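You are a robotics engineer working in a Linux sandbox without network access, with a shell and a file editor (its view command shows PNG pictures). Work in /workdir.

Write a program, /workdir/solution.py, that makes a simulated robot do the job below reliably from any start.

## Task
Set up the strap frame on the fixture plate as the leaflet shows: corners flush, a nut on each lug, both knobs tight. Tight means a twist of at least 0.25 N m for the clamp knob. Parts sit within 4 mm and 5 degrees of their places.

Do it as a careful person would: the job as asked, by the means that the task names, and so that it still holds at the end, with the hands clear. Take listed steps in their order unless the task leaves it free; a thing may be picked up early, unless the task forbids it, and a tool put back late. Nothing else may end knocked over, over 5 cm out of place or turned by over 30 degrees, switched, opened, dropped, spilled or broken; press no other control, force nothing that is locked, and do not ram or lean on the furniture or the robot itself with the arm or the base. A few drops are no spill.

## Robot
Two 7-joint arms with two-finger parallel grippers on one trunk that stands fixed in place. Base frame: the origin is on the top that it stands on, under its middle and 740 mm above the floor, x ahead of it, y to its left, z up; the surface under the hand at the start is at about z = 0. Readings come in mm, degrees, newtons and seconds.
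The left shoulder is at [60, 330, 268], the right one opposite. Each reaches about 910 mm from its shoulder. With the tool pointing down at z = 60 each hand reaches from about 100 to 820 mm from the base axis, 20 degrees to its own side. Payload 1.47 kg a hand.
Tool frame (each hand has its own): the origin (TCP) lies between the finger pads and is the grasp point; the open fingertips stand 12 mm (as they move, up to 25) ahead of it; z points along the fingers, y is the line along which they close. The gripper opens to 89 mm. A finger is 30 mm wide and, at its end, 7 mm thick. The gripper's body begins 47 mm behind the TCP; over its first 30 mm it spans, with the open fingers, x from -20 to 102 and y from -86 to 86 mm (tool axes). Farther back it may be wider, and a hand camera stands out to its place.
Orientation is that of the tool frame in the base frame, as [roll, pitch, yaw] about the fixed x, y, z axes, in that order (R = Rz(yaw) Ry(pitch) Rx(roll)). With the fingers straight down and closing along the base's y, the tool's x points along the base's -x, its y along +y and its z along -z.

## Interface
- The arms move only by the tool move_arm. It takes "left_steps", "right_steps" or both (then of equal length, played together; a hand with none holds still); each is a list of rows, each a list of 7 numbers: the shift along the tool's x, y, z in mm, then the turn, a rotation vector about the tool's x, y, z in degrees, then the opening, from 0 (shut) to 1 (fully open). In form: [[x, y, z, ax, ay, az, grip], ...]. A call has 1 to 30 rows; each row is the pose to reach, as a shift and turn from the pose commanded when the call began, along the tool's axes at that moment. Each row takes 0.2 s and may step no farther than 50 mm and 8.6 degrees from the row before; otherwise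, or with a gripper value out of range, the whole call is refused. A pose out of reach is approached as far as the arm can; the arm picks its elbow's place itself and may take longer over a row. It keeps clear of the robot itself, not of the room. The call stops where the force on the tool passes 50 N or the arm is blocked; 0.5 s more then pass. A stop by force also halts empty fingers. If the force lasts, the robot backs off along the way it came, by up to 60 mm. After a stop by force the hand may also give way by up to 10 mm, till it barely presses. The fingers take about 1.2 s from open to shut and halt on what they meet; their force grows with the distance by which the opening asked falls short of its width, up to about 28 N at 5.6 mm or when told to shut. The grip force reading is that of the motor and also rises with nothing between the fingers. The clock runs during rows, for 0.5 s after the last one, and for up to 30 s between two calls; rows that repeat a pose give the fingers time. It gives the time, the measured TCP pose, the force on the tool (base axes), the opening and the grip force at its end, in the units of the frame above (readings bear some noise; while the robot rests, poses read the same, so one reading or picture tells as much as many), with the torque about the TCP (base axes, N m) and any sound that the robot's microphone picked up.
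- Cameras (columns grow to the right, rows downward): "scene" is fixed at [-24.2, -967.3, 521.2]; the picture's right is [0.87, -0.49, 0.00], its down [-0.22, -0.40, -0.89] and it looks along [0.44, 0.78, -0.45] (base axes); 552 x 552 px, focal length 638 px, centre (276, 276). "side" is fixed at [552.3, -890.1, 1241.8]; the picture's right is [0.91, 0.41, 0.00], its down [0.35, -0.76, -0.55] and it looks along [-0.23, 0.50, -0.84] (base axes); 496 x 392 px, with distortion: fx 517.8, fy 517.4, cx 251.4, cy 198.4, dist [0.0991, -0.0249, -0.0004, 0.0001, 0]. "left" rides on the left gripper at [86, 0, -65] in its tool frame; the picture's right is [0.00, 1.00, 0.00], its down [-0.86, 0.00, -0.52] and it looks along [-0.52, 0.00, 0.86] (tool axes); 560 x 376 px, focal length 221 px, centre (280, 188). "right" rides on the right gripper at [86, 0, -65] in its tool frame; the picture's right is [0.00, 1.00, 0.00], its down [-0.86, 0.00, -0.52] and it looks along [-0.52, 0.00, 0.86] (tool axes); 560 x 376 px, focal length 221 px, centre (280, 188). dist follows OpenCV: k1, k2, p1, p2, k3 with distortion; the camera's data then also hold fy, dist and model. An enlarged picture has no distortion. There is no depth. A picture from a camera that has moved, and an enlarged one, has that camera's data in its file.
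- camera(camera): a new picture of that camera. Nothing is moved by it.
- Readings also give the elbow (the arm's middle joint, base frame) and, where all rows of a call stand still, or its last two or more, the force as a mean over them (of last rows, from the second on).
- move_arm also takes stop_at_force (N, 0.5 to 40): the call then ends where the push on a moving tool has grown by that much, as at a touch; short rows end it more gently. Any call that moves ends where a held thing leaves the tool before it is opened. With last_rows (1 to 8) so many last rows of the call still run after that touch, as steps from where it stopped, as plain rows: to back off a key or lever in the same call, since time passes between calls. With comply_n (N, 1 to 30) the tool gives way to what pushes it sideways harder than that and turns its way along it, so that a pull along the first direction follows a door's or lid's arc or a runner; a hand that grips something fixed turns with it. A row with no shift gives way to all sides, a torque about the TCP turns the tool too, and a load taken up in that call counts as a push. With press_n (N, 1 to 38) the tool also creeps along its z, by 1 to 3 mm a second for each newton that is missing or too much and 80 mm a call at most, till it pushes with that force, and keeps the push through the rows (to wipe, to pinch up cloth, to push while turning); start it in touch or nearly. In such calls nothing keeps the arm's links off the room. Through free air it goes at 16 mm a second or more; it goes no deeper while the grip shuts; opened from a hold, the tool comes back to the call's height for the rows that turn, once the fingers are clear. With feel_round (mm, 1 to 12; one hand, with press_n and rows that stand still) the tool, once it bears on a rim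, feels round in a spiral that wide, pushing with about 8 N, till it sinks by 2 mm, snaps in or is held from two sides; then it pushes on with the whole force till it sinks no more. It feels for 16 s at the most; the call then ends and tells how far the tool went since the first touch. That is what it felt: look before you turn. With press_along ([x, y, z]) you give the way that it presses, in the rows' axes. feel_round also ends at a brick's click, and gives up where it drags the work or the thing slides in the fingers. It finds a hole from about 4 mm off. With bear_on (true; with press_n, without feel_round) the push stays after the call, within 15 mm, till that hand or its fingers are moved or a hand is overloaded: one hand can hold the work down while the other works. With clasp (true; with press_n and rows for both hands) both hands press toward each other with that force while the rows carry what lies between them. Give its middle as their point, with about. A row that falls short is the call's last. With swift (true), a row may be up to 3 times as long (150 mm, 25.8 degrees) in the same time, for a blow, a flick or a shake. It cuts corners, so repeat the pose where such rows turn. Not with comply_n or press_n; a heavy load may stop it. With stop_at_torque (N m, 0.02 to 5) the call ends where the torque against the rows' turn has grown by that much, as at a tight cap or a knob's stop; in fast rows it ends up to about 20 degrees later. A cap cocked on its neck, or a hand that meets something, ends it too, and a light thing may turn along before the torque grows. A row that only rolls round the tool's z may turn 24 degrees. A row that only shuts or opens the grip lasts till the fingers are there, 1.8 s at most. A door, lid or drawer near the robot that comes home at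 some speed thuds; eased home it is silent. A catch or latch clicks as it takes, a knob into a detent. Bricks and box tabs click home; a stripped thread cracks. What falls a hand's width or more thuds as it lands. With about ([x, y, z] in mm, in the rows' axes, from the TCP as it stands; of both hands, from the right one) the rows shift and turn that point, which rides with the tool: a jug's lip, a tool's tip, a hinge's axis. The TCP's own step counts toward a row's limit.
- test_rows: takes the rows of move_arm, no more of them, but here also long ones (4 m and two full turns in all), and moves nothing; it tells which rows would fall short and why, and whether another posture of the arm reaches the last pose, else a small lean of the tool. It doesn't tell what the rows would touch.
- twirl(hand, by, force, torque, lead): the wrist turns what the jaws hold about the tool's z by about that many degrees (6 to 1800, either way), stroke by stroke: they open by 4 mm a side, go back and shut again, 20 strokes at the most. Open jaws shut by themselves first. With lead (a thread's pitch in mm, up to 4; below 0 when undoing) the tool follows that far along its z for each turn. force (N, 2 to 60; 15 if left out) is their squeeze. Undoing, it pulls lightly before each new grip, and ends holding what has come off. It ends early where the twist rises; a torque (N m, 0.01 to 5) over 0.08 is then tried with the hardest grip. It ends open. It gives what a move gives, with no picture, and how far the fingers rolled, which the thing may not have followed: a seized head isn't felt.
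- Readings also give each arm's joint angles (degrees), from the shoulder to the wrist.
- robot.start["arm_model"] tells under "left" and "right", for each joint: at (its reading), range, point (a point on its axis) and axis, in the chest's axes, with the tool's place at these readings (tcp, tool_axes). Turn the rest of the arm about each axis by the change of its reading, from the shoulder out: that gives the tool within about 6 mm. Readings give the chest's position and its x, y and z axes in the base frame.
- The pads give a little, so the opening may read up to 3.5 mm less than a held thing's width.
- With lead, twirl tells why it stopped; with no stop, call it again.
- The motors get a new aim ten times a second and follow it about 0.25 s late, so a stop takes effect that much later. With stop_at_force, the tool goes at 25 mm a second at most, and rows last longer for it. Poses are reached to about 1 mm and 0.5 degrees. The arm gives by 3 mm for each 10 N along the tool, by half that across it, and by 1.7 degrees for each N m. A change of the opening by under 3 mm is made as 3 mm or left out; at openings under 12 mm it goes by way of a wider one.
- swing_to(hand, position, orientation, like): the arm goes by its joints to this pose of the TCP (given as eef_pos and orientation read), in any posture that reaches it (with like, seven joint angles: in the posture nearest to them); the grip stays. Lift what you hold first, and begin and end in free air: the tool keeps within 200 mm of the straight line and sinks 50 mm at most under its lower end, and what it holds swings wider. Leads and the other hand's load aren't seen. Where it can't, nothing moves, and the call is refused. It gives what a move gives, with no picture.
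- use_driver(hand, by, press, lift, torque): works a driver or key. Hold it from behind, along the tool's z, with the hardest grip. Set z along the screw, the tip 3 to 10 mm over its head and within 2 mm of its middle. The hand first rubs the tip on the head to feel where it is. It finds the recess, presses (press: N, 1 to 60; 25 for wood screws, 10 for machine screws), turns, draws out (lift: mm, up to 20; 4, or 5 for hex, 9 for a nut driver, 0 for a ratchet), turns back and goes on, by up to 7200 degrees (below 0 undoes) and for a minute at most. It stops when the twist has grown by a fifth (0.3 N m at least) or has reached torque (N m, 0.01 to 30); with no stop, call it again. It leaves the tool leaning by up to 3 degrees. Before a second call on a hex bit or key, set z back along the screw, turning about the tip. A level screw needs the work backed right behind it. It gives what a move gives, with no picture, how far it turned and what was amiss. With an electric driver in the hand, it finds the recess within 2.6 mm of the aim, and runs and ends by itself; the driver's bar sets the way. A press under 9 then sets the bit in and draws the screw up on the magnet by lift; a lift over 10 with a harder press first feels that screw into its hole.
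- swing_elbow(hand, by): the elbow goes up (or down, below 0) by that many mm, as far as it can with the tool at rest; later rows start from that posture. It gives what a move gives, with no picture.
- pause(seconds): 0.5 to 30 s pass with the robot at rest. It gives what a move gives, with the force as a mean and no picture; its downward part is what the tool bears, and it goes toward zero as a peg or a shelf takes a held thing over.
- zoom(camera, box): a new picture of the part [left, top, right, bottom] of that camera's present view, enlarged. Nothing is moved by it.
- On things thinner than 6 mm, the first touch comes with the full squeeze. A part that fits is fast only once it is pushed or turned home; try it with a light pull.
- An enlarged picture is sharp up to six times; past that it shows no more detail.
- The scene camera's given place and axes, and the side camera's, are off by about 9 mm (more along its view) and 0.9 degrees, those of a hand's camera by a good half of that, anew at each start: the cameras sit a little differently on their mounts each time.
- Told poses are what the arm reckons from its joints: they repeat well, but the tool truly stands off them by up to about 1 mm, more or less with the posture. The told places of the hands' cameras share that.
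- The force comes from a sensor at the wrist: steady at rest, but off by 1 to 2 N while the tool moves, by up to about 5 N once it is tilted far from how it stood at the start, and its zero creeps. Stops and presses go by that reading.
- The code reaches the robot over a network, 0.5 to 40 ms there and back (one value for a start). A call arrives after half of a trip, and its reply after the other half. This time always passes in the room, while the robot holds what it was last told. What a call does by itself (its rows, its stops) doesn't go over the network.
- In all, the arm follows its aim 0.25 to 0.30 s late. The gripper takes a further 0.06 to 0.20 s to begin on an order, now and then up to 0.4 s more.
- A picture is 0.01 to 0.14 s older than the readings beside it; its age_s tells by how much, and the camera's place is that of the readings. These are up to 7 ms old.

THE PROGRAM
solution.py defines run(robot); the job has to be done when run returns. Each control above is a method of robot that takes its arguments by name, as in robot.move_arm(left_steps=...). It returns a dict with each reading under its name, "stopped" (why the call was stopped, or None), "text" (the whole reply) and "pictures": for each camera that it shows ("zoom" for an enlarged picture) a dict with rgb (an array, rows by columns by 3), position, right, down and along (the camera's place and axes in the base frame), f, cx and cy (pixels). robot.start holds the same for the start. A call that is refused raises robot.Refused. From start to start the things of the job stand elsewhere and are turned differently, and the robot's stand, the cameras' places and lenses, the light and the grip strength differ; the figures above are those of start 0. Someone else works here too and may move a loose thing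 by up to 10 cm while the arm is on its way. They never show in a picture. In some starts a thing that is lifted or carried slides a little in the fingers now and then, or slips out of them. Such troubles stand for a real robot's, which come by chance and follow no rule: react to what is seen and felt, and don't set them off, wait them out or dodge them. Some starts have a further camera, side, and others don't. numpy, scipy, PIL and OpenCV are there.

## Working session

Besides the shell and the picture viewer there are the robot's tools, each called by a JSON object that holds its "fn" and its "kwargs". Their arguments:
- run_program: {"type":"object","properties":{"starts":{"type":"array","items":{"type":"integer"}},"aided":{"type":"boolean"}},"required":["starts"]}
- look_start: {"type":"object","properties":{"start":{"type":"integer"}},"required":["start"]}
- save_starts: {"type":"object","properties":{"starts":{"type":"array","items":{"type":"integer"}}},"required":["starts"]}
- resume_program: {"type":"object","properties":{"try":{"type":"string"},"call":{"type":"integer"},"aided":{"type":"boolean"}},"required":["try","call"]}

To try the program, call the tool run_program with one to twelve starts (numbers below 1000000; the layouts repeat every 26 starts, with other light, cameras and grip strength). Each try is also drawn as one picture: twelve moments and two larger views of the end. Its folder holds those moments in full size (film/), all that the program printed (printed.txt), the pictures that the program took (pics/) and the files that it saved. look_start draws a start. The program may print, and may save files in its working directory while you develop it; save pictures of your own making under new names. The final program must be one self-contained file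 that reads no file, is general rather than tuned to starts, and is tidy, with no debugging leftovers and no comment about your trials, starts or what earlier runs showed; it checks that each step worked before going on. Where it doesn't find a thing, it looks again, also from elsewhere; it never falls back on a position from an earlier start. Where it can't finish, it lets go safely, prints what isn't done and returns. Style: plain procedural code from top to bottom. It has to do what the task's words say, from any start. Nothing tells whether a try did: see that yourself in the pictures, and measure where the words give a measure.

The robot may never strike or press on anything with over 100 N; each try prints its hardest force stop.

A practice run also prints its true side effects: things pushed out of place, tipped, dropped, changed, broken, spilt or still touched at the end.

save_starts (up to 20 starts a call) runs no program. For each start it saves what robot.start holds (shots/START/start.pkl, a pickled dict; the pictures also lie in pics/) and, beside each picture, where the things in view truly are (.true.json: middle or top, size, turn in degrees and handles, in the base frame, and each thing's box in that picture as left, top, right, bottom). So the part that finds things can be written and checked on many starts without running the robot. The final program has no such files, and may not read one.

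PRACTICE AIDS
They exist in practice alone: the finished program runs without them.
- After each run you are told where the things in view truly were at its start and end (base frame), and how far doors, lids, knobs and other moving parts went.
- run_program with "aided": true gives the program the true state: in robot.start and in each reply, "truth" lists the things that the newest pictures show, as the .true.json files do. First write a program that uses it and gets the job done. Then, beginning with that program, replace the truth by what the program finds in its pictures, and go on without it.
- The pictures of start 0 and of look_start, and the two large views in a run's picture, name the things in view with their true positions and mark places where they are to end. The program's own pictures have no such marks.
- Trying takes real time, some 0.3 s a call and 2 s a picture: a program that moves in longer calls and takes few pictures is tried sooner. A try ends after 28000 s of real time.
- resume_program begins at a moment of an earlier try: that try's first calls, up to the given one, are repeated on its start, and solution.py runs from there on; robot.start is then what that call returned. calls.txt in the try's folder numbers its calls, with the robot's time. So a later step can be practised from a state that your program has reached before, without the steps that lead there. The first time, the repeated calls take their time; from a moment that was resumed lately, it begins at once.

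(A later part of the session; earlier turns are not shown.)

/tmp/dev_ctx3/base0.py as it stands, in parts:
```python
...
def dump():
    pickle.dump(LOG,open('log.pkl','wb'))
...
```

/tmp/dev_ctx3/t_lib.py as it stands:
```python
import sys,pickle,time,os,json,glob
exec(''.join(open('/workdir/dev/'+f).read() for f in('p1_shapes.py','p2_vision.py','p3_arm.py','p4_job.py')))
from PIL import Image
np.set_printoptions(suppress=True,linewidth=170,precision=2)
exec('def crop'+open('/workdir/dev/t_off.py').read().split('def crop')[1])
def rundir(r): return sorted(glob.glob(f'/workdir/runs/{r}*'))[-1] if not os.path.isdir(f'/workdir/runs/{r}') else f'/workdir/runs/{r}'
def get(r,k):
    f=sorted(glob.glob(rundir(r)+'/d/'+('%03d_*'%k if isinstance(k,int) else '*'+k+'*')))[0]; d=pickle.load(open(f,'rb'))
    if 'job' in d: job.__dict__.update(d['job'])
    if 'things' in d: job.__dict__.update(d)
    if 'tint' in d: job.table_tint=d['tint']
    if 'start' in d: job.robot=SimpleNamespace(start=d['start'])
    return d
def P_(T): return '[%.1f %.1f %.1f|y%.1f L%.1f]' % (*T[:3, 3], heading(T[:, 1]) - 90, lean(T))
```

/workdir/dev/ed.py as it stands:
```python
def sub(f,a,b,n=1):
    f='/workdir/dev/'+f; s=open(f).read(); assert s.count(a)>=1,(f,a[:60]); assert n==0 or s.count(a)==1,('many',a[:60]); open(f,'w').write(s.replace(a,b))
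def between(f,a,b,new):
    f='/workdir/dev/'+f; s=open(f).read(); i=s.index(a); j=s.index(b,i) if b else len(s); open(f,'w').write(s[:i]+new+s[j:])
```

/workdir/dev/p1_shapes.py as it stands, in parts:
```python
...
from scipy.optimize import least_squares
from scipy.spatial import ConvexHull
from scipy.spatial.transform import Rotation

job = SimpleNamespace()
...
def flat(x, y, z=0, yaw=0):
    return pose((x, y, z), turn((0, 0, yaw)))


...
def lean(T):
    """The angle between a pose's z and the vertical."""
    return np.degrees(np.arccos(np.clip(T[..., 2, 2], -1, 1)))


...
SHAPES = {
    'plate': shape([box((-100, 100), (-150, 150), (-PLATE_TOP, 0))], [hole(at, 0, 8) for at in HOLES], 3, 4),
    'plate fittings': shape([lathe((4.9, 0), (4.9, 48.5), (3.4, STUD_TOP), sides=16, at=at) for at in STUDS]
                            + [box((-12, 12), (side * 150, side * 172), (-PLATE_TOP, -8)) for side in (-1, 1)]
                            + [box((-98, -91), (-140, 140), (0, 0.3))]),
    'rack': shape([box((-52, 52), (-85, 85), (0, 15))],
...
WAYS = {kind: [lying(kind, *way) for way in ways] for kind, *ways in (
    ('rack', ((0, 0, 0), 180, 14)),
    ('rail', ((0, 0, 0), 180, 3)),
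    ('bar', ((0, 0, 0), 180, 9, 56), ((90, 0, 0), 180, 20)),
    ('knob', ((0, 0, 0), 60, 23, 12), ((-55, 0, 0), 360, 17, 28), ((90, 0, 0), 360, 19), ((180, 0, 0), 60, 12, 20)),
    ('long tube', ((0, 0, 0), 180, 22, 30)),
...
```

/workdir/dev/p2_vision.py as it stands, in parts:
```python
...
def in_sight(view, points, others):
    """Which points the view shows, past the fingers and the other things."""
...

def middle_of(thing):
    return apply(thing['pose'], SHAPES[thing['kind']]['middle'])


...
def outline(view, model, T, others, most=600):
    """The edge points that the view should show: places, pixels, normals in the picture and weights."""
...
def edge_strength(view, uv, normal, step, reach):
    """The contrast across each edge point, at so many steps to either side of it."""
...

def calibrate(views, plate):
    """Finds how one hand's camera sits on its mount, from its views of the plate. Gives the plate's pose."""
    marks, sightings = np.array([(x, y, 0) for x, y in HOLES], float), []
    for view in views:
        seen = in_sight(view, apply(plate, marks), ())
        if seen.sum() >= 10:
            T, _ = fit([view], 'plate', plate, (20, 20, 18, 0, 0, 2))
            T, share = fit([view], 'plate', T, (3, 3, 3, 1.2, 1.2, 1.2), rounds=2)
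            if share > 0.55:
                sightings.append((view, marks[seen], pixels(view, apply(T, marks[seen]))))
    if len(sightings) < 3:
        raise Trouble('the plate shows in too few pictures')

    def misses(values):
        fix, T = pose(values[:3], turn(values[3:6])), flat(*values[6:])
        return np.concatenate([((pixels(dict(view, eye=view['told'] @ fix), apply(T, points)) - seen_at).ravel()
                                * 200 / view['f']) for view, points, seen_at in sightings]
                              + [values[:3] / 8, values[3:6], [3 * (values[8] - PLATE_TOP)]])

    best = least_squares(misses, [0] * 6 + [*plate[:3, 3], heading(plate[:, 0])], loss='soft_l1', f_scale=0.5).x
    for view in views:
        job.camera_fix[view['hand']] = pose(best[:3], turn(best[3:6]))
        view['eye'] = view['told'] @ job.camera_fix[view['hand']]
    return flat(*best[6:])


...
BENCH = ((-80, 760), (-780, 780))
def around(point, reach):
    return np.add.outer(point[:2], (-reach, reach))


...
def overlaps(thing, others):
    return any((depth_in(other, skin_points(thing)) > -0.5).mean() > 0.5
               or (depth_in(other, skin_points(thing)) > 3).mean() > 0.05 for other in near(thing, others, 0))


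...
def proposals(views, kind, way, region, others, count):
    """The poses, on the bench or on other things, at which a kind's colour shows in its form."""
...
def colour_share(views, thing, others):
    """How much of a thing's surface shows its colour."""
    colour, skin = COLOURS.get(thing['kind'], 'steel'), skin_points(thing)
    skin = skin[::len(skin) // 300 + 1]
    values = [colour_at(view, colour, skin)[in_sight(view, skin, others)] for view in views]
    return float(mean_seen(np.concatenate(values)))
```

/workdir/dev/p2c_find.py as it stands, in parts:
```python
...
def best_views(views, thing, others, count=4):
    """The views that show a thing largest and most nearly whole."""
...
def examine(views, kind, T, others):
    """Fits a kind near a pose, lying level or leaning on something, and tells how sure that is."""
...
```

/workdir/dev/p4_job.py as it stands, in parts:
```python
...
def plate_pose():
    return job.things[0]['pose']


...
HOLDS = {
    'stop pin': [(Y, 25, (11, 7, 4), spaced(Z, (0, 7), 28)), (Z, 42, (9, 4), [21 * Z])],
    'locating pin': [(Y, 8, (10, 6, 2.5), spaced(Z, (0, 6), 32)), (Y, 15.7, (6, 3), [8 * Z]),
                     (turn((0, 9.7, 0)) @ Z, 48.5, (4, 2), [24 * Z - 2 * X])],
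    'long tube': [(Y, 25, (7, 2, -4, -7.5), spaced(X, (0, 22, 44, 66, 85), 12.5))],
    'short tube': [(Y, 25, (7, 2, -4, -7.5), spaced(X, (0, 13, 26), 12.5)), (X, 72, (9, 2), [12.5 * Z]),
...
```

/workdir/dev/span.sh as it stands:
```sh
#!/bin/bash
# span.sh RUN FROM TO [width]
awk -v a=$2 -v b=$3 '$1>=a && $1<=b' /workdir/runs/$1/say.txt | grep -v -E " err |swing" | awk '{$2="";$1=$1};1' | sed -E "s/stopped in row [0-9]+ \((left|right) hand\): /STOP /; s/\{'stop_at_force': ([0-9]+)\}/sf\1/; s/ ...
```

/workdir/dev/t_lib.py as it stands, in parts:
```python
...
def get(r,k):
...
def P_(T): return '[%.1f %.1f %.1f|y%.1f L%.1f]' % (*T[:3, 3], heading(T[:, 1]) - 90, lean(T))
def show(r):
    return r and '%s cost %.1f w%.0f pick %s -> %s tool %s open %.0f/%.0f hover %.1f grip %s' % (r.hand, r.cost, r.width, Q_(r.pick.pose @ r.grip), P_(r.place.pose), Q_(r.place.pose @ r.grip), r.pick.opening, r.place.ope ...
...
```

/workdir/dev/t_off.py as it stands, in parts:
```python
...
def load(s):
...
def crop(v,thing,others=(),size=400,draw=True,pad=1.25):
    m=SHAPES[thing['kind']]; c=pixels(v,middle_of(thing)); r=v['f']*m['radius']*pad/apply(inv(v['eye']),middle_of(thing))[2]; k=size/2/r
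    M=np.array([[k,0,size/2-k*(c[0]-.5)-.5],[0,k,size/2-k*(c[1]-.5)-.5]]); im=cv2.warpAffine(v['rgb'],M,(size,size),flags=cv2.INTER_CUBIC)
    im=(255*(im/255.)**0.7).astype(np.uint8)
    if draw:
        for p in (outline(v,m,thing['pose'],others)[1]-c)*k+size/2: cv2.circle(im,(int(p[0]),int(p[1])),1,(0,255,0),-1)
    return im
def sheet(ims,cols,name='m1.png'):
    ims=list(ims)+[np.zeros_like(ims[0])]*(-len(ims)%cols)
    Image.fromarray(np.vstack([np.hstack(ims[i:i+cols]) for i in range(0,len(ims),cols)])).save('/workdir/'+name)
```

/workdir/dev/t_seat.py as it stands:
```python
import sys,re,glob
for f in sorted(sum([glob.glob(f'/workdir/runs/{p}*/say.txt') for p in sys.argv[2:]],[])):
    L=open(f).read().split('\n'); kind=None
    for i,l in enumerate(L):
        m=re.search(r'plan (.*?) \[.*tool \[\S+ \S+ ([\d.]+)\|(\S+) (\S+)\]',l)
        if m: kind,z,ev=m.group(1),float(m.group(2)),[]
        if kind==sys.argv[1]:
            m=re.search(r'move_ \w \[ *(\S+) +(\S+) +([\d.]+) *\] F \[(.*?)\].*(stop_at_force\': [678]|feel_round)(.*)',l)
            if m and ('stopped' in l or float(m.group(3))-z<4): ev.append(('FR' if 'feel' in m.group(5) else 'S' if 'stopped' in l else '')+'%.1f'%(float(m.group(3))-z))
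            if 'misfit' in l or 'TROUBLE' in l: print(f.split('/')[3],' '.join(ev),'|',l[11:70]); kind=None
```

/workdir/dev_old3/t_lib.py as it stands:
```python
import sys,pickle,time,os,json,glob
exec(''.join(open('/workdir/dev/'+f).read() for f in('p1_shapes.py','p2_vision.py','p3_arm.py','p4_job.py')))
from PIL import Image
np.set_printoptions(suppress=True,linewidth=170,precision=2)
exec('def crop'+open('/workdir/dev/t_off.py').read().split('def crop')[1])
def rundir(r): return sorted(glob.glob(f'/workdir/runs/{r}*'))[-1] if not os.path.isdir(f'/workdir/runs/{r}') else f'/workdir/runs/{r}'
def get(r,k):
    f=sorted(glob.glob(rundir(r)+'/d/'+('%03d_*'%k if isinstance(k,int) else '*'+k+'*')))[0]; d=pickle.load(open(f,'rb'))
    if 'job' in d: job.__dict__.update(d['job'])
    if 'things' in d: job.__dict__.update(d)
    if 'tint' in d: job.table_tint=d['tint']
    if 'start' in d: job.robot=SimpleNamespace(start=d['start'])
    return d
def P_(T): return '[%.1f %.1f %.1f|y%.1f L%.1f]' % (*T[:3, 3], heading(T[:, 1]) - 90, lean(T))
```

```bash
cd /workdir
cat dev/t_find.py; sed -n 1,22p dev/t_off.py | cut -c1-220 | sed '/def crop/,$d'; ls shots | tr '\n' ' '; ls shots/4 shots/4/pics 2>/dev/null | tr '\n' ' '; for r in runs/01[3-9]*; do echo -n "$(basename $r):$(ls $r/d 2>/dev/null | grep -c stock)/$(ls $r/d 2>/dev/null| grep -c find) "; done
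```

```text
exec(open('/workdir/dev/t_off.py').read().split("if __name__")[0])
NAMES={'stop pin':'stop pin','locating pin':'locating pin','long frame tube':'long tube','short frame tube':'short tube','strap lug':'lug','weld nut':'nut','clamp bar':'bar','thick washer':'washer'}
for s in map(int,sys.argv[1:]):
    L,V=load(s); P=flat(*L[0]['plate'])
    t0=time.time()
    things=[dict(kind='plate',pose=P),dict(kind='plate fittings',pose=P),dict(kind='stand',pose=flat(0,0))]+[dict(kind='column',pose=flat(60,y)) for y in(330,-330)]
    f=[l for l in L if l['tag']=='first'][0]; v=vw(f); v['eye']=v['told']; keep=job.table_tint['left']; learn_table_tint(v); T=spot_plate(v); job.table_tint['left']=keep
    print('START',s,None if T is None else norm((inv(P)@T)[:2,3]).round(),end=' '); t1=time.time()
    lf=find_leaflet(V,P,things); things+=lf
    print(len(lf),end=' ')
    for kind in WAYS:
        n=max(1,sum(k==kind for k,_ in PLAN)); t0=time.time()
        f=find(V,kind,n,things,around(P[:3,3],440) if kind in('rack','rail') else (BENCH[0],around(P[:3,3],600)[1])); out=[]
        for t in f[:n]:
            tr=[norm(np.array(u['centre'])-middle_of(t)) for u in L[0]['truth'] if NAMES[u['name']]==kind]
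            e=min(tr) if tr else -1
            out.append('%.2f'%t['sure']+(' e%.0f'%e if e>2.5 and not(kind in('bar','washer') and e>30) else '')+(' L%.0f'%lean(t['pose']) if lean(t['pose'])>1 else ''))
        things+=f[:n]
        print(kind[:3],*out,'MISSING' if len(f)<n else '',*['X%.2f'%t['sure'] for t in f[n:]],end='; ')
    c=find_clutter(V,things); print('clutter',len(c),round(time.time()-t1),'s')
    things+=c
    pickle.dump(things,open(f'/tmp/things{s}.pkl','wb'))
import sys,pickle,time,os,json,glob
exec("".join(open("/workdir/dev/"+f).read() for f in("p1_shapes.py","p2_vision.py","p2b_search.py","p2c_find.py")))
from PIL import Image
np.set_printoptions(suppress=True,linewidth=170,precision=2)
def tool_of(l):
    h=l['hand'];return pose(l['state'][h+'_eef_pos'],Rotation.from_euler('xyz',l['state'][h+'_orientation'],degrees=True).as_matrix())
def vw(l,pic=None): return make_view(pic or l['pic'],l['hand'],tool_of(l),0)
def load(s):
    L=pickle.load(open('/workdir/runs/%s/log.pkl'%('009_start0' if s==0 else f'010_start{s}'),'rb'))
    job.camera_fix=dict(left=np.eye(4),right=np.eye(4)); job.table_tint={}
    c=L[0]['plate']; marks=box((-75,75),(-125,125),(0,)); job.plate={}; job.info={}
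    V=[]
    for i,l in enumerate(L):
        if l['tag']=='survey':
            t=[L[i+k]['pic'] for k in(1,2,3,4)]; w=l['pic']['rgb']
            g=[np.clip(t[k]['rgb']*(w[k//2*188:k//2*188+188,k%2*280:k%2*280+280].mean()/t[k]['rgb'].mean()),0,255).astype(np.uint8) for k in range(4)]
            pic=dict(t[0]); pic['rgb']=np.vstack([np.hstack(g[:2]),np.hstack(g[2:])])
            v=vw(l,pic); V.append(v)
            if l['hand'] not in job.table_tint: learn_table_tint(v)
    for h in('left','right'):
        job.plate[h]=calibrate([vw(l) for l in L if l['hand']==h and l['tag']=='cal']+[v for v in V if v['hand']==h],flat(c[0]+4,c[1]-4,18))
    return L,V
0 1 10 11 12 2 3 4 5 6 7 8 9 shots/4: pics start.pkl  shots/4/pics: 000_left.json 000_left.png 000_left.true.json 000_right.json 000_right.png 000_right.true.json 000_scene.json 000_scene.png 000_scene.true.json 000_side.json 000_side.png 000_side.true.json 013_start1:1/5 013_start2:1/4 014_start2:0/0 015_start0:1/1 015_start10:0/0 015_start11:1/5 015_start12:0/0 015_start3:1/3 015_start4:0/0 015_start5:0/0 015_start6:1/0 015_start7:0/0 015_start8:0/0 015_start9:0/0 016_start2:0/0 017_start10:1/17 017_start12:1/10 017_start3:1/23 017_start5:1/1 017_start6:2/7 018_start12:0/0 019_start11:1/30 019_start4:3/26 019_start7:1/36 019_start8:1/10 019_start9:2/34 
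```

```bash
cd /workdir; cat > dev/t_cand.py <<'E'
# collects true and ghost candidates from first surveys -> /tmp/cand/*.pkl
exec(open('/workdir/dev/t_lib.py').read())
NAMES={'stop pin':'stop pin','locating pin':'locating pin','long frame tube':'long tube','short frame tube':'short tube','strap lug':'lug','weld nut':'nut','clamp bar':'bar','thick washer':'washer'}
os.makedirs('/tmp/cand',exist_ok=True)
for r in sys.argv[1:]:
    s=int(r.split('start')[1]); truth=pickle.load(open('/workdir/runs/%s/log.pkl'%('009_start0' if s==0 else f'010_start{s}'),'rb'))[0]['truth']
    d=get(r,'stock'); V=d['views']; things=[t for t in job.things if t['kind']!='clutter']
    def err(t):
        tr=[norm(np.array(u['centre'])-middle_of(t)) for u in truth if NAMES[u['name']]==t['kind']]
        return min(tr) if tr else -1
    good=[t for t in things if t['kind'] not in HOLDS or t['kind'] in('bar','washer','knob') or err(t)<6]
    bad=[t for t in things if not any(t is g for g in good)]
    print(r,'bad',[(t['kind'],round(t['sure'],2),round(err(t))) for t in bad],flush=True)
    for u in truth:
        k=NAMES[u['name']]
        if not any(t['kind']==k and norm(np.array(u['centre'])-middle_of(t))<6 for t in good):
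            t=max((examine(V,k,flat(*u['centre'][:2],15*(k in('lug','washer')),y)@WAYS[k][0].pose,good) for y in range(0,180,20)),key=lambda t:t['sure']); good.append(t); print('   added',k,round(t['sure'],2),round(err(t)))
    C=[(t['kind'],t['pose'],1,t['sure']) for t in good if t['kind'] in HOLDS]
    for k in HOLDS:
        g=[]
        for way in WAYS[k]:
            for T in proposals(V,k,way,(BENCH[0],around(plate_pose()[:3,3],600)[1]),good,5):
                t=examine(V,k,T,good)
                if t['sure']>0.15 and not overlaps(t,good): g.append(t)
        C+=[(k,t['pose'],0,t['sure']) for t in g]
    C+=[(t['kind'],t['pose'],0,t['sure']) for t in bad]
    pickle.dump((good,C),open(f'/tmp/cand/{r}.pkl','wb'))
E
export OMP_NUM_THREADS=1; (python dev/t_cand.py 013_start1 013_start2 015_start0 017_start10 017_start12 017_start3 017_start5 > /tmp/c1.txt 2>&1 &) ; python dev/t_cand.py 017_start6 019_start11 019_start4 019_start7 019_start8 019_start9 > /tmp/c2.txt 2>&1; sleep 45; cat /tmp/c1.txt /tmp/c2.txt
```

```text
013_start1 bad []
013_start2 bad []
015_start0 bad []
017_start10 bad []
017_start12 bad []
017_start3 bad []
017_start5 bad []
017_start6 bad []
   added nut 0.4 1
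019_start11 bad [('long tube', np.float64(0.47), 8)]
   added long tube 0.55 1
019_start4 bad []
019_start7 bad []
019_start8 bad []
019_start9 bad []
```

```bash
cd /workdir; grep -h " stock " runs/019_start4/say.txt | tr ';' '\n' | grep nut; cat > /tmp/a.py <<'E'
exec(open('/workdir/dev/t_lib.py').read())
import collections
S=collections.defaultdict(lambda:[[],[]])
for f in sorted(glob.glob('/tmp/cand/*.pkl')):
    good,C=pickle.load(open(f,'rb'))
    for k,T,l,s in C: S[k][l].append(s)
for k,(g,t) in S.items(): print(k,'true',np.sort(t)[:6],'ghost',np.sort(g)[::-1][:6],len(g))
E
python /tmp/a.py
```

```text
 nut 0.74 [355.7 -3.4 0.0|y-35.0 L0.0]
 nut 0.40 [576.2 -48.8 0.0|y-159.0 L0.0]
 nut 0.63 [355.6 -3.2 0.0|y23.8 L0.0]
 nut 0.38 [353.7 4.0 8.5|y7.1 L90.0]
 nut 0.52 [355.6 -3.4 9.0|y-154.8 L0.3]
 nut 0.48 [576.4 -48.8 -0.0|y21.6 L0.0]
bar true [0.6  0.61 0.73 0.75 0.76 0.81] ghost [0.6  0.59 0.58 0.57 0.55 0.52] 114
knob true [0.62 0.64 0.67 0.68 0.69 0.71] ghost [0.35 0.34 0.33 0.32 0.31 0.31] 171
long tube true [0.45 0.5  0.51 0.54 0.55 0.56] ghost [0.47 0.43 0.43 0.42 0.42 0.41] 69
stop pin true [0.67 0.67 0.67 0.68 0.69 0.69] ghost [0.59 0.59 0.57 0.57 0.56 0.55] 167
locating pin true [0.71 0.72 0.74 0.75 0.75 0.76] ghost [0.4  0.4  0.4  0.39 0.39 0.39] 224
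lug true [0.58 0.66 0.66 0.67 0.68 0.71] ghost [0.63 0.59 0.59 0.54 0.54 0.53] 60
short tube true [0.49 0.54 0.55 0.56 0.57 0.58] ghost [0.42 0.41 0.38 0.37 0.35 0.35] 129
washer true [0.65 0.73 0.78 0.79 0.79 0.8 ] ghost [0.76 0.67 0.67 0.67 0.65 0.65] 60
nut true [0.39 0.4  0.4  0.42 0.43 0.44] ghost [0.42 0.41 0.4  0.38 0.38 0.38] 174
```

```bash
cd /workdir; cat > dev/t_feat.py <<'E'
# per-candidate raw edge features
exec(open('/workdir/dev/t_lib.py').read())
from scipy.spatial import cKDTree
def marks(uv,normal,r):
    return np.column_stack([uv/r, 1.2*(normal[:,0]**2-normal[:,1]**2), 2.4*normal[:,0]*normal[:,1]])
out=[]
for f in sorted(glob.glob('/tmp/cand/*.pkl')):
    r=os.path.basename(f)[:-4]; d=get(r,'stock'); V=d['views']; good,C=pickle.load(open(f,'rb'))
    ol={(i,j):outline(v,SHAPES[o['kind']],o['pose'],(),3000)[1:3] for i,v in enumerate(V) for j,o in enumerate(good) if o['kind'] in WAYS or 'plate' in o['kind']}
    for n,(k,T,l,s) in enumerate(C):
        if not l and s<0.25: continue
        th=dict(kind=k,pose=T); idx=[j for j,o in enumerate(good) if not(l and o['pose'] is T)]; others=[good[j] for j in idx]
        rows=[]
        for v in best_views(V,th,others):
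            i=[a is v for a in V].index(True)
            p,uv,nr,w=outline(v,SHAPES[k],T,others)
            if len(p)<8: continue
            ac=edge_strength(v,uv,nr,1.0,3); al=edge_strength(v,uv,nr[:,::-1]*(1,-1),1.0,3)[:,2:5].mean(1)
            u2,n2=(np.vstack([ol[i,j][q] for j in idx if (i,j) in ol]) for q in(0,1))
            rr=max(2.5,2.5*v['f']/norm(v['eye'][:3,3]-middle_of(th)))
            ex=cKDTree(marks(u2,n2,rr)).query(marks(uv,nr,rr))[0] if len(u2) else np.full(len(p),9.)
            rows.append((ac,al,ex,w/max(2,w.mean())))
        out.append(dict(run=r,n=n,kind=k,true=l,old=s,rows=rows,colour=colour_share(best_views(V,th,others),th,others),pose=T))
pickle.dump(out,open('/tmp/feat.pkl','wb'))
E
time python dev/t_feat.py
cat > /tmp/b.py <<'E'
import pickle,numpy as np,collections
np.set_printoptions(suppress=True,linewidth=170,precision=2)
F=pickle.load(open('/tmp/feat.pkl','rb'))
ramp=lambda v,a,b:np.clip((v-a)/(b-a),0,1)
def score(c,sub=0,k0=0.06,neutral=1,lim=1,win=(2,5),cr=(0.1,0.5),peak=True):
    f=t=0
    for ac,al,ex,w in c['rows']:
        inner=ac[:,1:-1]; pk=inner*(inner>=ac[:,:-2])*(inner>=ac[:,2:]) if peak else inner
        s=np.maximum(pk[:,win[0]-1:win[1]-1].max(1)-sub*al,0); hit=s**2/(s**2+k0**2); own=ex>lim if neutral<1 else np.ones(len(w),bool)
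        f+=(w*own*hit).sum(); t+=(w*np.where(own,1,neutral)).sum()
    return f/max(t,1e-9)*ramp(c['colour'],*cr)
def ev(name,fn,detail=False):
    S=collections.defaultdict(lambda:[[],[]])
    for c in F: S[c['kind']][c['true']].append(fn(c))
    print('%-28s'%name,' '.join('%s %.2f/%.2f(%d)'%(k[:3]+k[-3],min(t),max(g),sum(x>min(t) for x in g)) for k,(g,t) in S.items()))
    if detail:
        for k,(g,t) in S.items(): print(k,'true',np.sort(t)[:5],'med %.2f'%np.median(t),'ghost',np.sort(g)[::-1][:6])
if __name__=='__main__':
    ev('old',lambda c:c['old'])
    for kw in [{},dict(neutral=.25),dict(neutral=.25,sub=1),dict(neutral=.25,sub=1,k0=.04),dict(neutral=.25,sub=1,k0=.03),dict(neutral=.25,sub=1.5,k0=.03),dict(neutral=.25,sub=1,k0=.04,lim=1.3),dict(neutral=.25,sub=1,k0=.04,cr=(0,.3))]:
        ev(str(list(kw.values())),lambda c:score(c,**kw))
E
python /tmp/b.py
```

```text
old                          barb 0.60/0.60(1) knon 0.62/0.35(0) lonu 0.45/0.47(1) stop 0.67/0.59(0) locp 0.71/0.40(0) lugl 0.58/0.63(3) shou 0.49/0.42(0) wash 0.65/0.76(5) nutn 0.39/0.42(3)
[]                           barb 0.58/0.65(5) knon 0.64/0.43(0) lonu 0.45/0.49(2) stop 0.66/0.61(0) locp 0.71/0.42(0) lugl 0.62/0.70(1) shou 0.51/0.46(0) wash 0.69/0.80(2) nutn 0.22/0.44(96)
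[0.25]                       barb 0.58/0.41(0) knon 0.64/0.20(0) lonu 0.45/0.43(0) stop 0.66/0.61(0) locp 0.71/0.42(0) lugl 0.51/0.38(0) shou 0.51/0.35(0) wash 0.67/0.31(0) nutn 0.20/0.31(38)
[0.25, 1]                    barb 0.57/0.37(0) knon 0.61/0.15(0) lonu 0.41/0.40(0) stop 0.64/0.52(0) locp 0.66/0.35(0) lugl 0.46/0.34(0) shou 0.46/0.29(0) wash 0.64/0.28(0) nutn 0.16/0.22(13)
[0.25, 1, 0.04]              barb 0.58/0.40(0) knon 0.64/0.17(0) lonu 0.46/0.43(0) stop 0.66/0.55(0) locp 0.69/0.37(0) lugl 0.49/0.36(0) shou 0.51/0.33(0) wash 0.67/0.30(0) nutn 0.19/0.26(13)
[0.25, 1, 0.03]              barb 0.58/0.41(0) knon 0.65/0.18(0) lonu 0.50/0.45(0) stop 0.66/0.56(0) locp 0.70/0.40(0) lugl 0.51/0.37(0) shou 0.53/0.35(0) wash 0.68/0.30(0) nutn 0.20/0.28(14)
[0.25, 1.5, 0.03]            barb 0.58/0.40(0) knon 0.63/0.16(0) lonu 0.48/0.44(0) stop 0.65/0.53(0) locp 0.68/0.36(0) lugl 0.48/0.35(0) shou 0.51/0.34(0) wash 0.67/0.28(0) nutn 0.17/0.26(13)
[0.25, 1, 0.04, 1.3]         barb 0.58/0.30(0) knon 0.64/0.16(0) lonu 0.46/0.41(0) stop 0.66/0.55(0) locp 0.69/0.37(0) lugl 0.49/0.36(0) shou 0.51/0.31(0) wash 0.66/0.18(0) nutn 0.13/0.25(26)
[0.25, 1, 0.04, (0, 0.3)]    barb 0.58/0.48(0) knon 0.64/0.23(0) lonu 0.46/0.43(0) stop 0.66/0.55(0) locp 0.69/0.40(0) lugl 0.49/0.48(0) shou 0.53/0.33(0) wash 0.79/0.33(0) nutn 0.26/0.40(1)
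real	0m34.111s
user	0m34.014s
sys	0m0.312s
```

```bash
cd /workdir; cat > /tmp/c.py <<'E'
exec(open('/workdir/dev/t_lib.py').read()); _r=ramp
exec(open('/tmp/b.py').read().split("if __name__")[0])
kw=dict(neutral=.25,sub=1,k0=.04)
sel=sorted([c for c in F if c['kind']=='nut' and c['true']],key=lambda c:score(c,**kw))[:5]
for k,n in(('nut',1),('stop pin',2),('long tube',2),('locating pin',1),('bar',1)): sel+=sorted([c for c in F if c['kind']==k and not c['true']],key=lambda c:-score(c,**kw))[:n]
ims=[]
for c in sel:
    d=get(c['run'],'stock'); th=dict(kind=c['kind'],pose=c['pose']); vs=best_views(d['views'],th,[])
    print(c['run'],c['kind'],c['true'],P_(c['pose']),'%.2f old %.2f col %.2f'%(score(c,**kw),c['old'],c['colour']),'expl %.2f'%np.mean(np.concatenate([r[2] for r in c['rows']])<1),len(vs))
    ims+=[crop(vs[0],th,size=200,pad=2.2 if c['kind']=='nut' else 1.6,draw=False),crop(vs[min(1,len(vs)-1)],th,size=200,pad=2.2 if c['kind']=='nut' else 1.6)]
sheet(ims,8)
E
python /tmp/c.py
```

```text
017_start6 nut 1 [142.2 -69.2 0.0|y47.7 L0.0] 0.19 old 0.44 col 0.24 expl 0.31 4
017_start6 nut 1 [139.6 -68.1 8.5|y39.0 L90.0] 0.22 old 0.42 col 0.44 expl 0.30 4
019_start11 nut 1 [527.4 76.2 0.0|y71.6 L0.0] 0.37 old 0.39 col 0.34 expl 0.00 4
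017_start6 nut 1 [512.8 -230.5 0.0|y-196.7 L0.0] 0.40 old 0.40 col 0.35 expl 0.00 4
019_start4 nut 1 [576.2 -48.8 0.0|y-159.0 L0.0] 0.40 old 0.40 col 0.33 expl 0.00 4
017_start6 nut 0 [406.4 396.1 11.2|y17.5 L84.0] 0.26 old 0.34 col 0.36 expl 0.34 4
015_start0 stop pin 0 [700.3 -606.5 0.0|y-0.2 L0.0] 0.55 old 0.59 col 0.92 expl 0.00 1
017_start10 stop pin 0 [734.3 -312.0 12.5|y-188.0 L90.0] 0.53 old 0.56 col 0.90 expl 0.00 1
019_start4 long tube 0 [168.0 486.1 25.0|y-232.3 L0.0] 0.43 old 0.43 col 0.58 expl 0.12 4
019_start7 long tube 0 [165.9 344.5 25.0|y-264.8 L0.0] 0.40 old 0.42 col 0.54 expl 0.00 3
019_start4 locating pin 0 [699.9 -234.3 0.0|y-0.0 L0.0] 0.37 old 0.38 col 0.80 expl 0.00 1
019_start11 bar 0 [593.6 415.9 10.0|y-255.3 L0.0] 0.40 old 0.59 col 0.62 expl 0.28 2
```

View /workdir/m1.png

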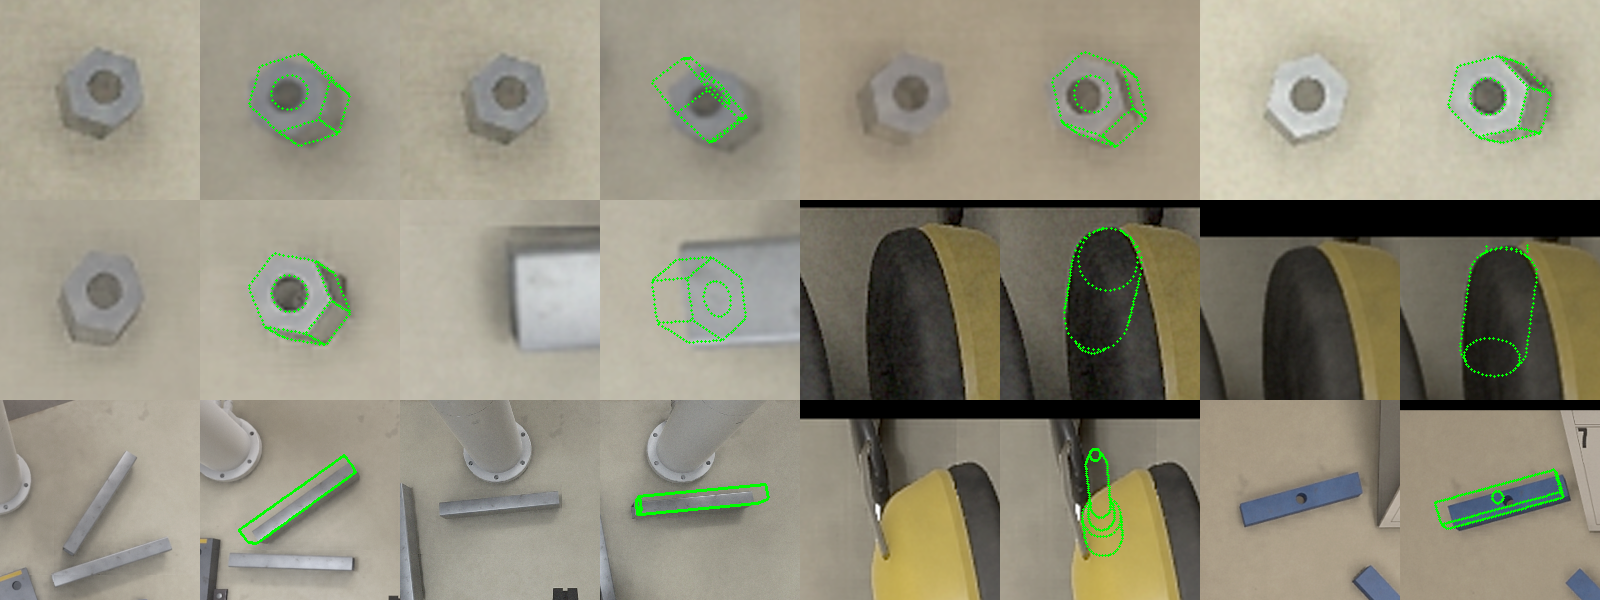

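```bash
cd /workdir; cat > /tmp/e.py <<'E'
from ed import *
sub('p1_shapes.py','from scipy.spatial import ConvexHull\n','from scipy.spatial import ConvexHull, cKDTree\n')
sub('p2_vision.py','''def calibrate(views, plate):''','''def edge_hits(view, uv, normal):
    """From 0 to 1, how clearly a picture shows an edge at each point."""
    across = edge_strength(view, uv, normal, 1.0, 2)
    along = edge_strength(view, uv, normal[:, ::-1] * (1, -1), 1.0, 1).mean(1)
    inner = across[:, 1:-1]
    clear = np.maximum((inner * (inner >= across[:, :-2]) * (inner >= across[:, 2:])).max(1) - along, 0)
    return clear ** 2 / (clear ** 2 + 0.04 ** 2)


def known_edges(view, things):
    """The joint outline that the plate and the known parts should show in a view."""
    things = [thing for thing in things if thing['kind'] != 'clutter']
    key = b''.join(thing['pose'].tobytes() for thing in things)
    if view['cache'].get('known for') != key:
        outlines = [outline(view, SHAPES[thing['kind']], thing['pose'], without(things, thing), 3000)
                    for thing in things if thing['kind'] in WAYS or 'plate' in thing['kind']]
        view['cache'].update({'known for': key, 'known': [np.concatenate(part) for part in zip(*outlines)]})
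    return view['cache']['known']


def own_share(views, thing, others):
    """How much of a thing's outline the views show. Edges that other things account for do not count,
    and those of them that show where the thing would hide them count against it."""
    found, total = 0, 1e-6
    for view in views:
        _, uv, normal, weight = outline(view, SHAPES[thing['kind']], thing['pose'], others)
        if len(uv) < 8:
            continue
        points, known_uv, known_normal, known_weight = known_edges(view, others)
        gap = 3 * max(1, view['f'] / norm(view['eye'][:3, 3] - middle_of(thing)))
        mine, theirs = (np.column_stack([place / gap, across[:, 0] ** 2 - across[:, 1] ** 2, 2 * across.prod(1)])
                        for place, across in ((uv, normal), (known_uv, known_normal)))
        own = cKDTree(theirs).query(mine)[0] > 1
        covered = ~in_sight(view, points, [thing]) & (cKDTree(mine).query(theirs)[0] > 1)
        found += (weight * own) @ edge_hits(view, uv, normal)
        total += weight @ np.where(own, 1, 0.25)
        if covered.any():
            found -= 0.5 * known_weight[covered] @ edge_hits(view, known_uv[covered], known_normal[covered])
    return found / total


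def calibrate(views, plate):''')
sub('p2_vision.py','''def middle_of(thing):''','''def without(things, *left_out):
    return [thing for thing in things if not any(thing is other for other in left_out)]


def middle_of(thing):''')
E
PYTHONPATH=dev python /tmp/e.py; cat > dev/t_feat.py <<'E'
exec(open('/workdir/dev/t_lib.py').read())
import collections
out=[]
for f in sorted(glob.glob('/tmp/cand/*.pkl')):
    r=os.path.basename(f)[:-4]; d=get(r,'stock'); V=d['views']; good,C=pickle.load(open(f,'rb'))
    dup=[o for o in good if o['kind']=='nut' and lean(o['pose'])>80]; good=without(good,*dup)
    for n,(k,T,l,s) in enumerate(C):
        if not l and s<0.2: continue
        l=l and not any(o['pose'] is T for o in dup)
        th=dict(kind=k,pose=T); others=[o for o in good if not(l and o['pose'] is T)]; vs=best_views(V,th,others)
        out.append(dict(run=r,kind=k,true=l,old=s,own=own_share(vs,th,others),n=len(vs),colour=colour_share(vs,th,others),pose=T))
pickle.dump(out,open('/tmp/feat.pkl','wb'))
E
time python dev/t_feat.py; cat > /tmp/c.py <<'E'
exec(open('/tmp/b.py').read().split("if __name__")[0])
for cr in((.1,.5),(.05,.35),(0,.3),(-.2,.4),(-.3,.5)):
    ev(str(cr),lambda c:c['own']*ramp(c['colour'],*cr)*(1 if c['n']>1 else .7),cr==(-.2,.4))
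E
python /tmp/c.py
```

```text
(0.1, 0.5)                   barb 0.58/0.18(0) knon 0.64/0.11(0) lonu 0.47/0.26(0) stop 0.66/0.38(0) locp 0.69/0.26(0) lugl 0.46/0.25(0) shou 0.51/0.20(0) wash 0.64/0.10(0) nutn 0.37/0.24(0)
(0.05, 0.35)                 barb 0.58/0.18(0) knon 0.64/0.17(0) lonu 0.47/0.26(0) stop 0.66/0.38(0) locp 0.69/0.28(0) lugl 0.46/0.33(0) shou 0.53/0.20(0) wash 0.75/0.10(0) nutn 0.56/0.38(0)
(0, 0.3)                     barb 0.58/0.18(0) knon 0.64/0.18(0) lonu 0.47/0.26(0) stop 0.66/0.38(0) locp 0.69/0.28(0) lugl 0.46/0.33(0) shou 0.53/0.20(0) wash 0.75/0.10(0) nutn 0.56/0.38(0)
(-0.2, 0.4)                  barb 0.58/0.18(0) knon 0.64/0.16(0) lonu 0.47/0.26(0) stop 0.66/0.38(0) locp 0.69/0.28(0) lugl 0.46/0.33(0) shou 0.53/0.20(0) wash 0.75/0.10(0) nutn 0.56/0.35(0)
bar true [0.58 0.58 0.75 0.75 0.76] med 0.91 ghost [0.18 0.18 0.15 0.09 0.08 0.07]
knob true [0.64 0.65 0.66 0.69 0.71] med 0.82 ghost [0.16 0.08 0.07 0.03 0.02 0.02]
long tube true [0.47 0.53 0.57 0.58 0.59] med 0.69 ghost [0.26 0.22 0.21 0.21 0.21 0.2 ]
stop pin true [0.66 0.67 0.7  0.7  0.73] med 0.86 ghost [0.38 0.37 0.37 0.37 0.36 0.34]
locating pin true [0.69 0.74 0.74 0.76 0.76] med 0.80 ghost [0.28 0.26 0.26 0.25 0.25 0.25]
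lug true [0.46 0.57 0.58 0.59 0.59] med 0.71 ghost [0.33 0.31 0.16 0.07 0.06 0.06]
short tube true [0.53 0.58 0.59 0.62 0.65] med 0.71 ghost [0.2  0.19 0.18 0.18 0.18 0.18]
washer true [0.75 0.78 0.8  0.81 0.81] med 0.84 ghost [0.1  0.08 0.08 0.08 0.07 0.07]
nut true [0.56 0.56 0.58 0.61 0.61] med 0.74 ghost [0.35 0.18 0.17 0.17 0.16 0.16]
(-0.3, 0.5)                  barb 0.58/0.18(0) knon 0.64/0.14(0) lonu 0.47/0.26(0) stop 0.66/0.38(0) locp 0.69/0.26(0) lugl 0.46/0.29(0) shou 0.53/0.20(0) wash 0.69/0.10(0) nutn 0.49/0.31(0)
real	1m40.762s
user	1m40.738s
sys	0m0.244s
```

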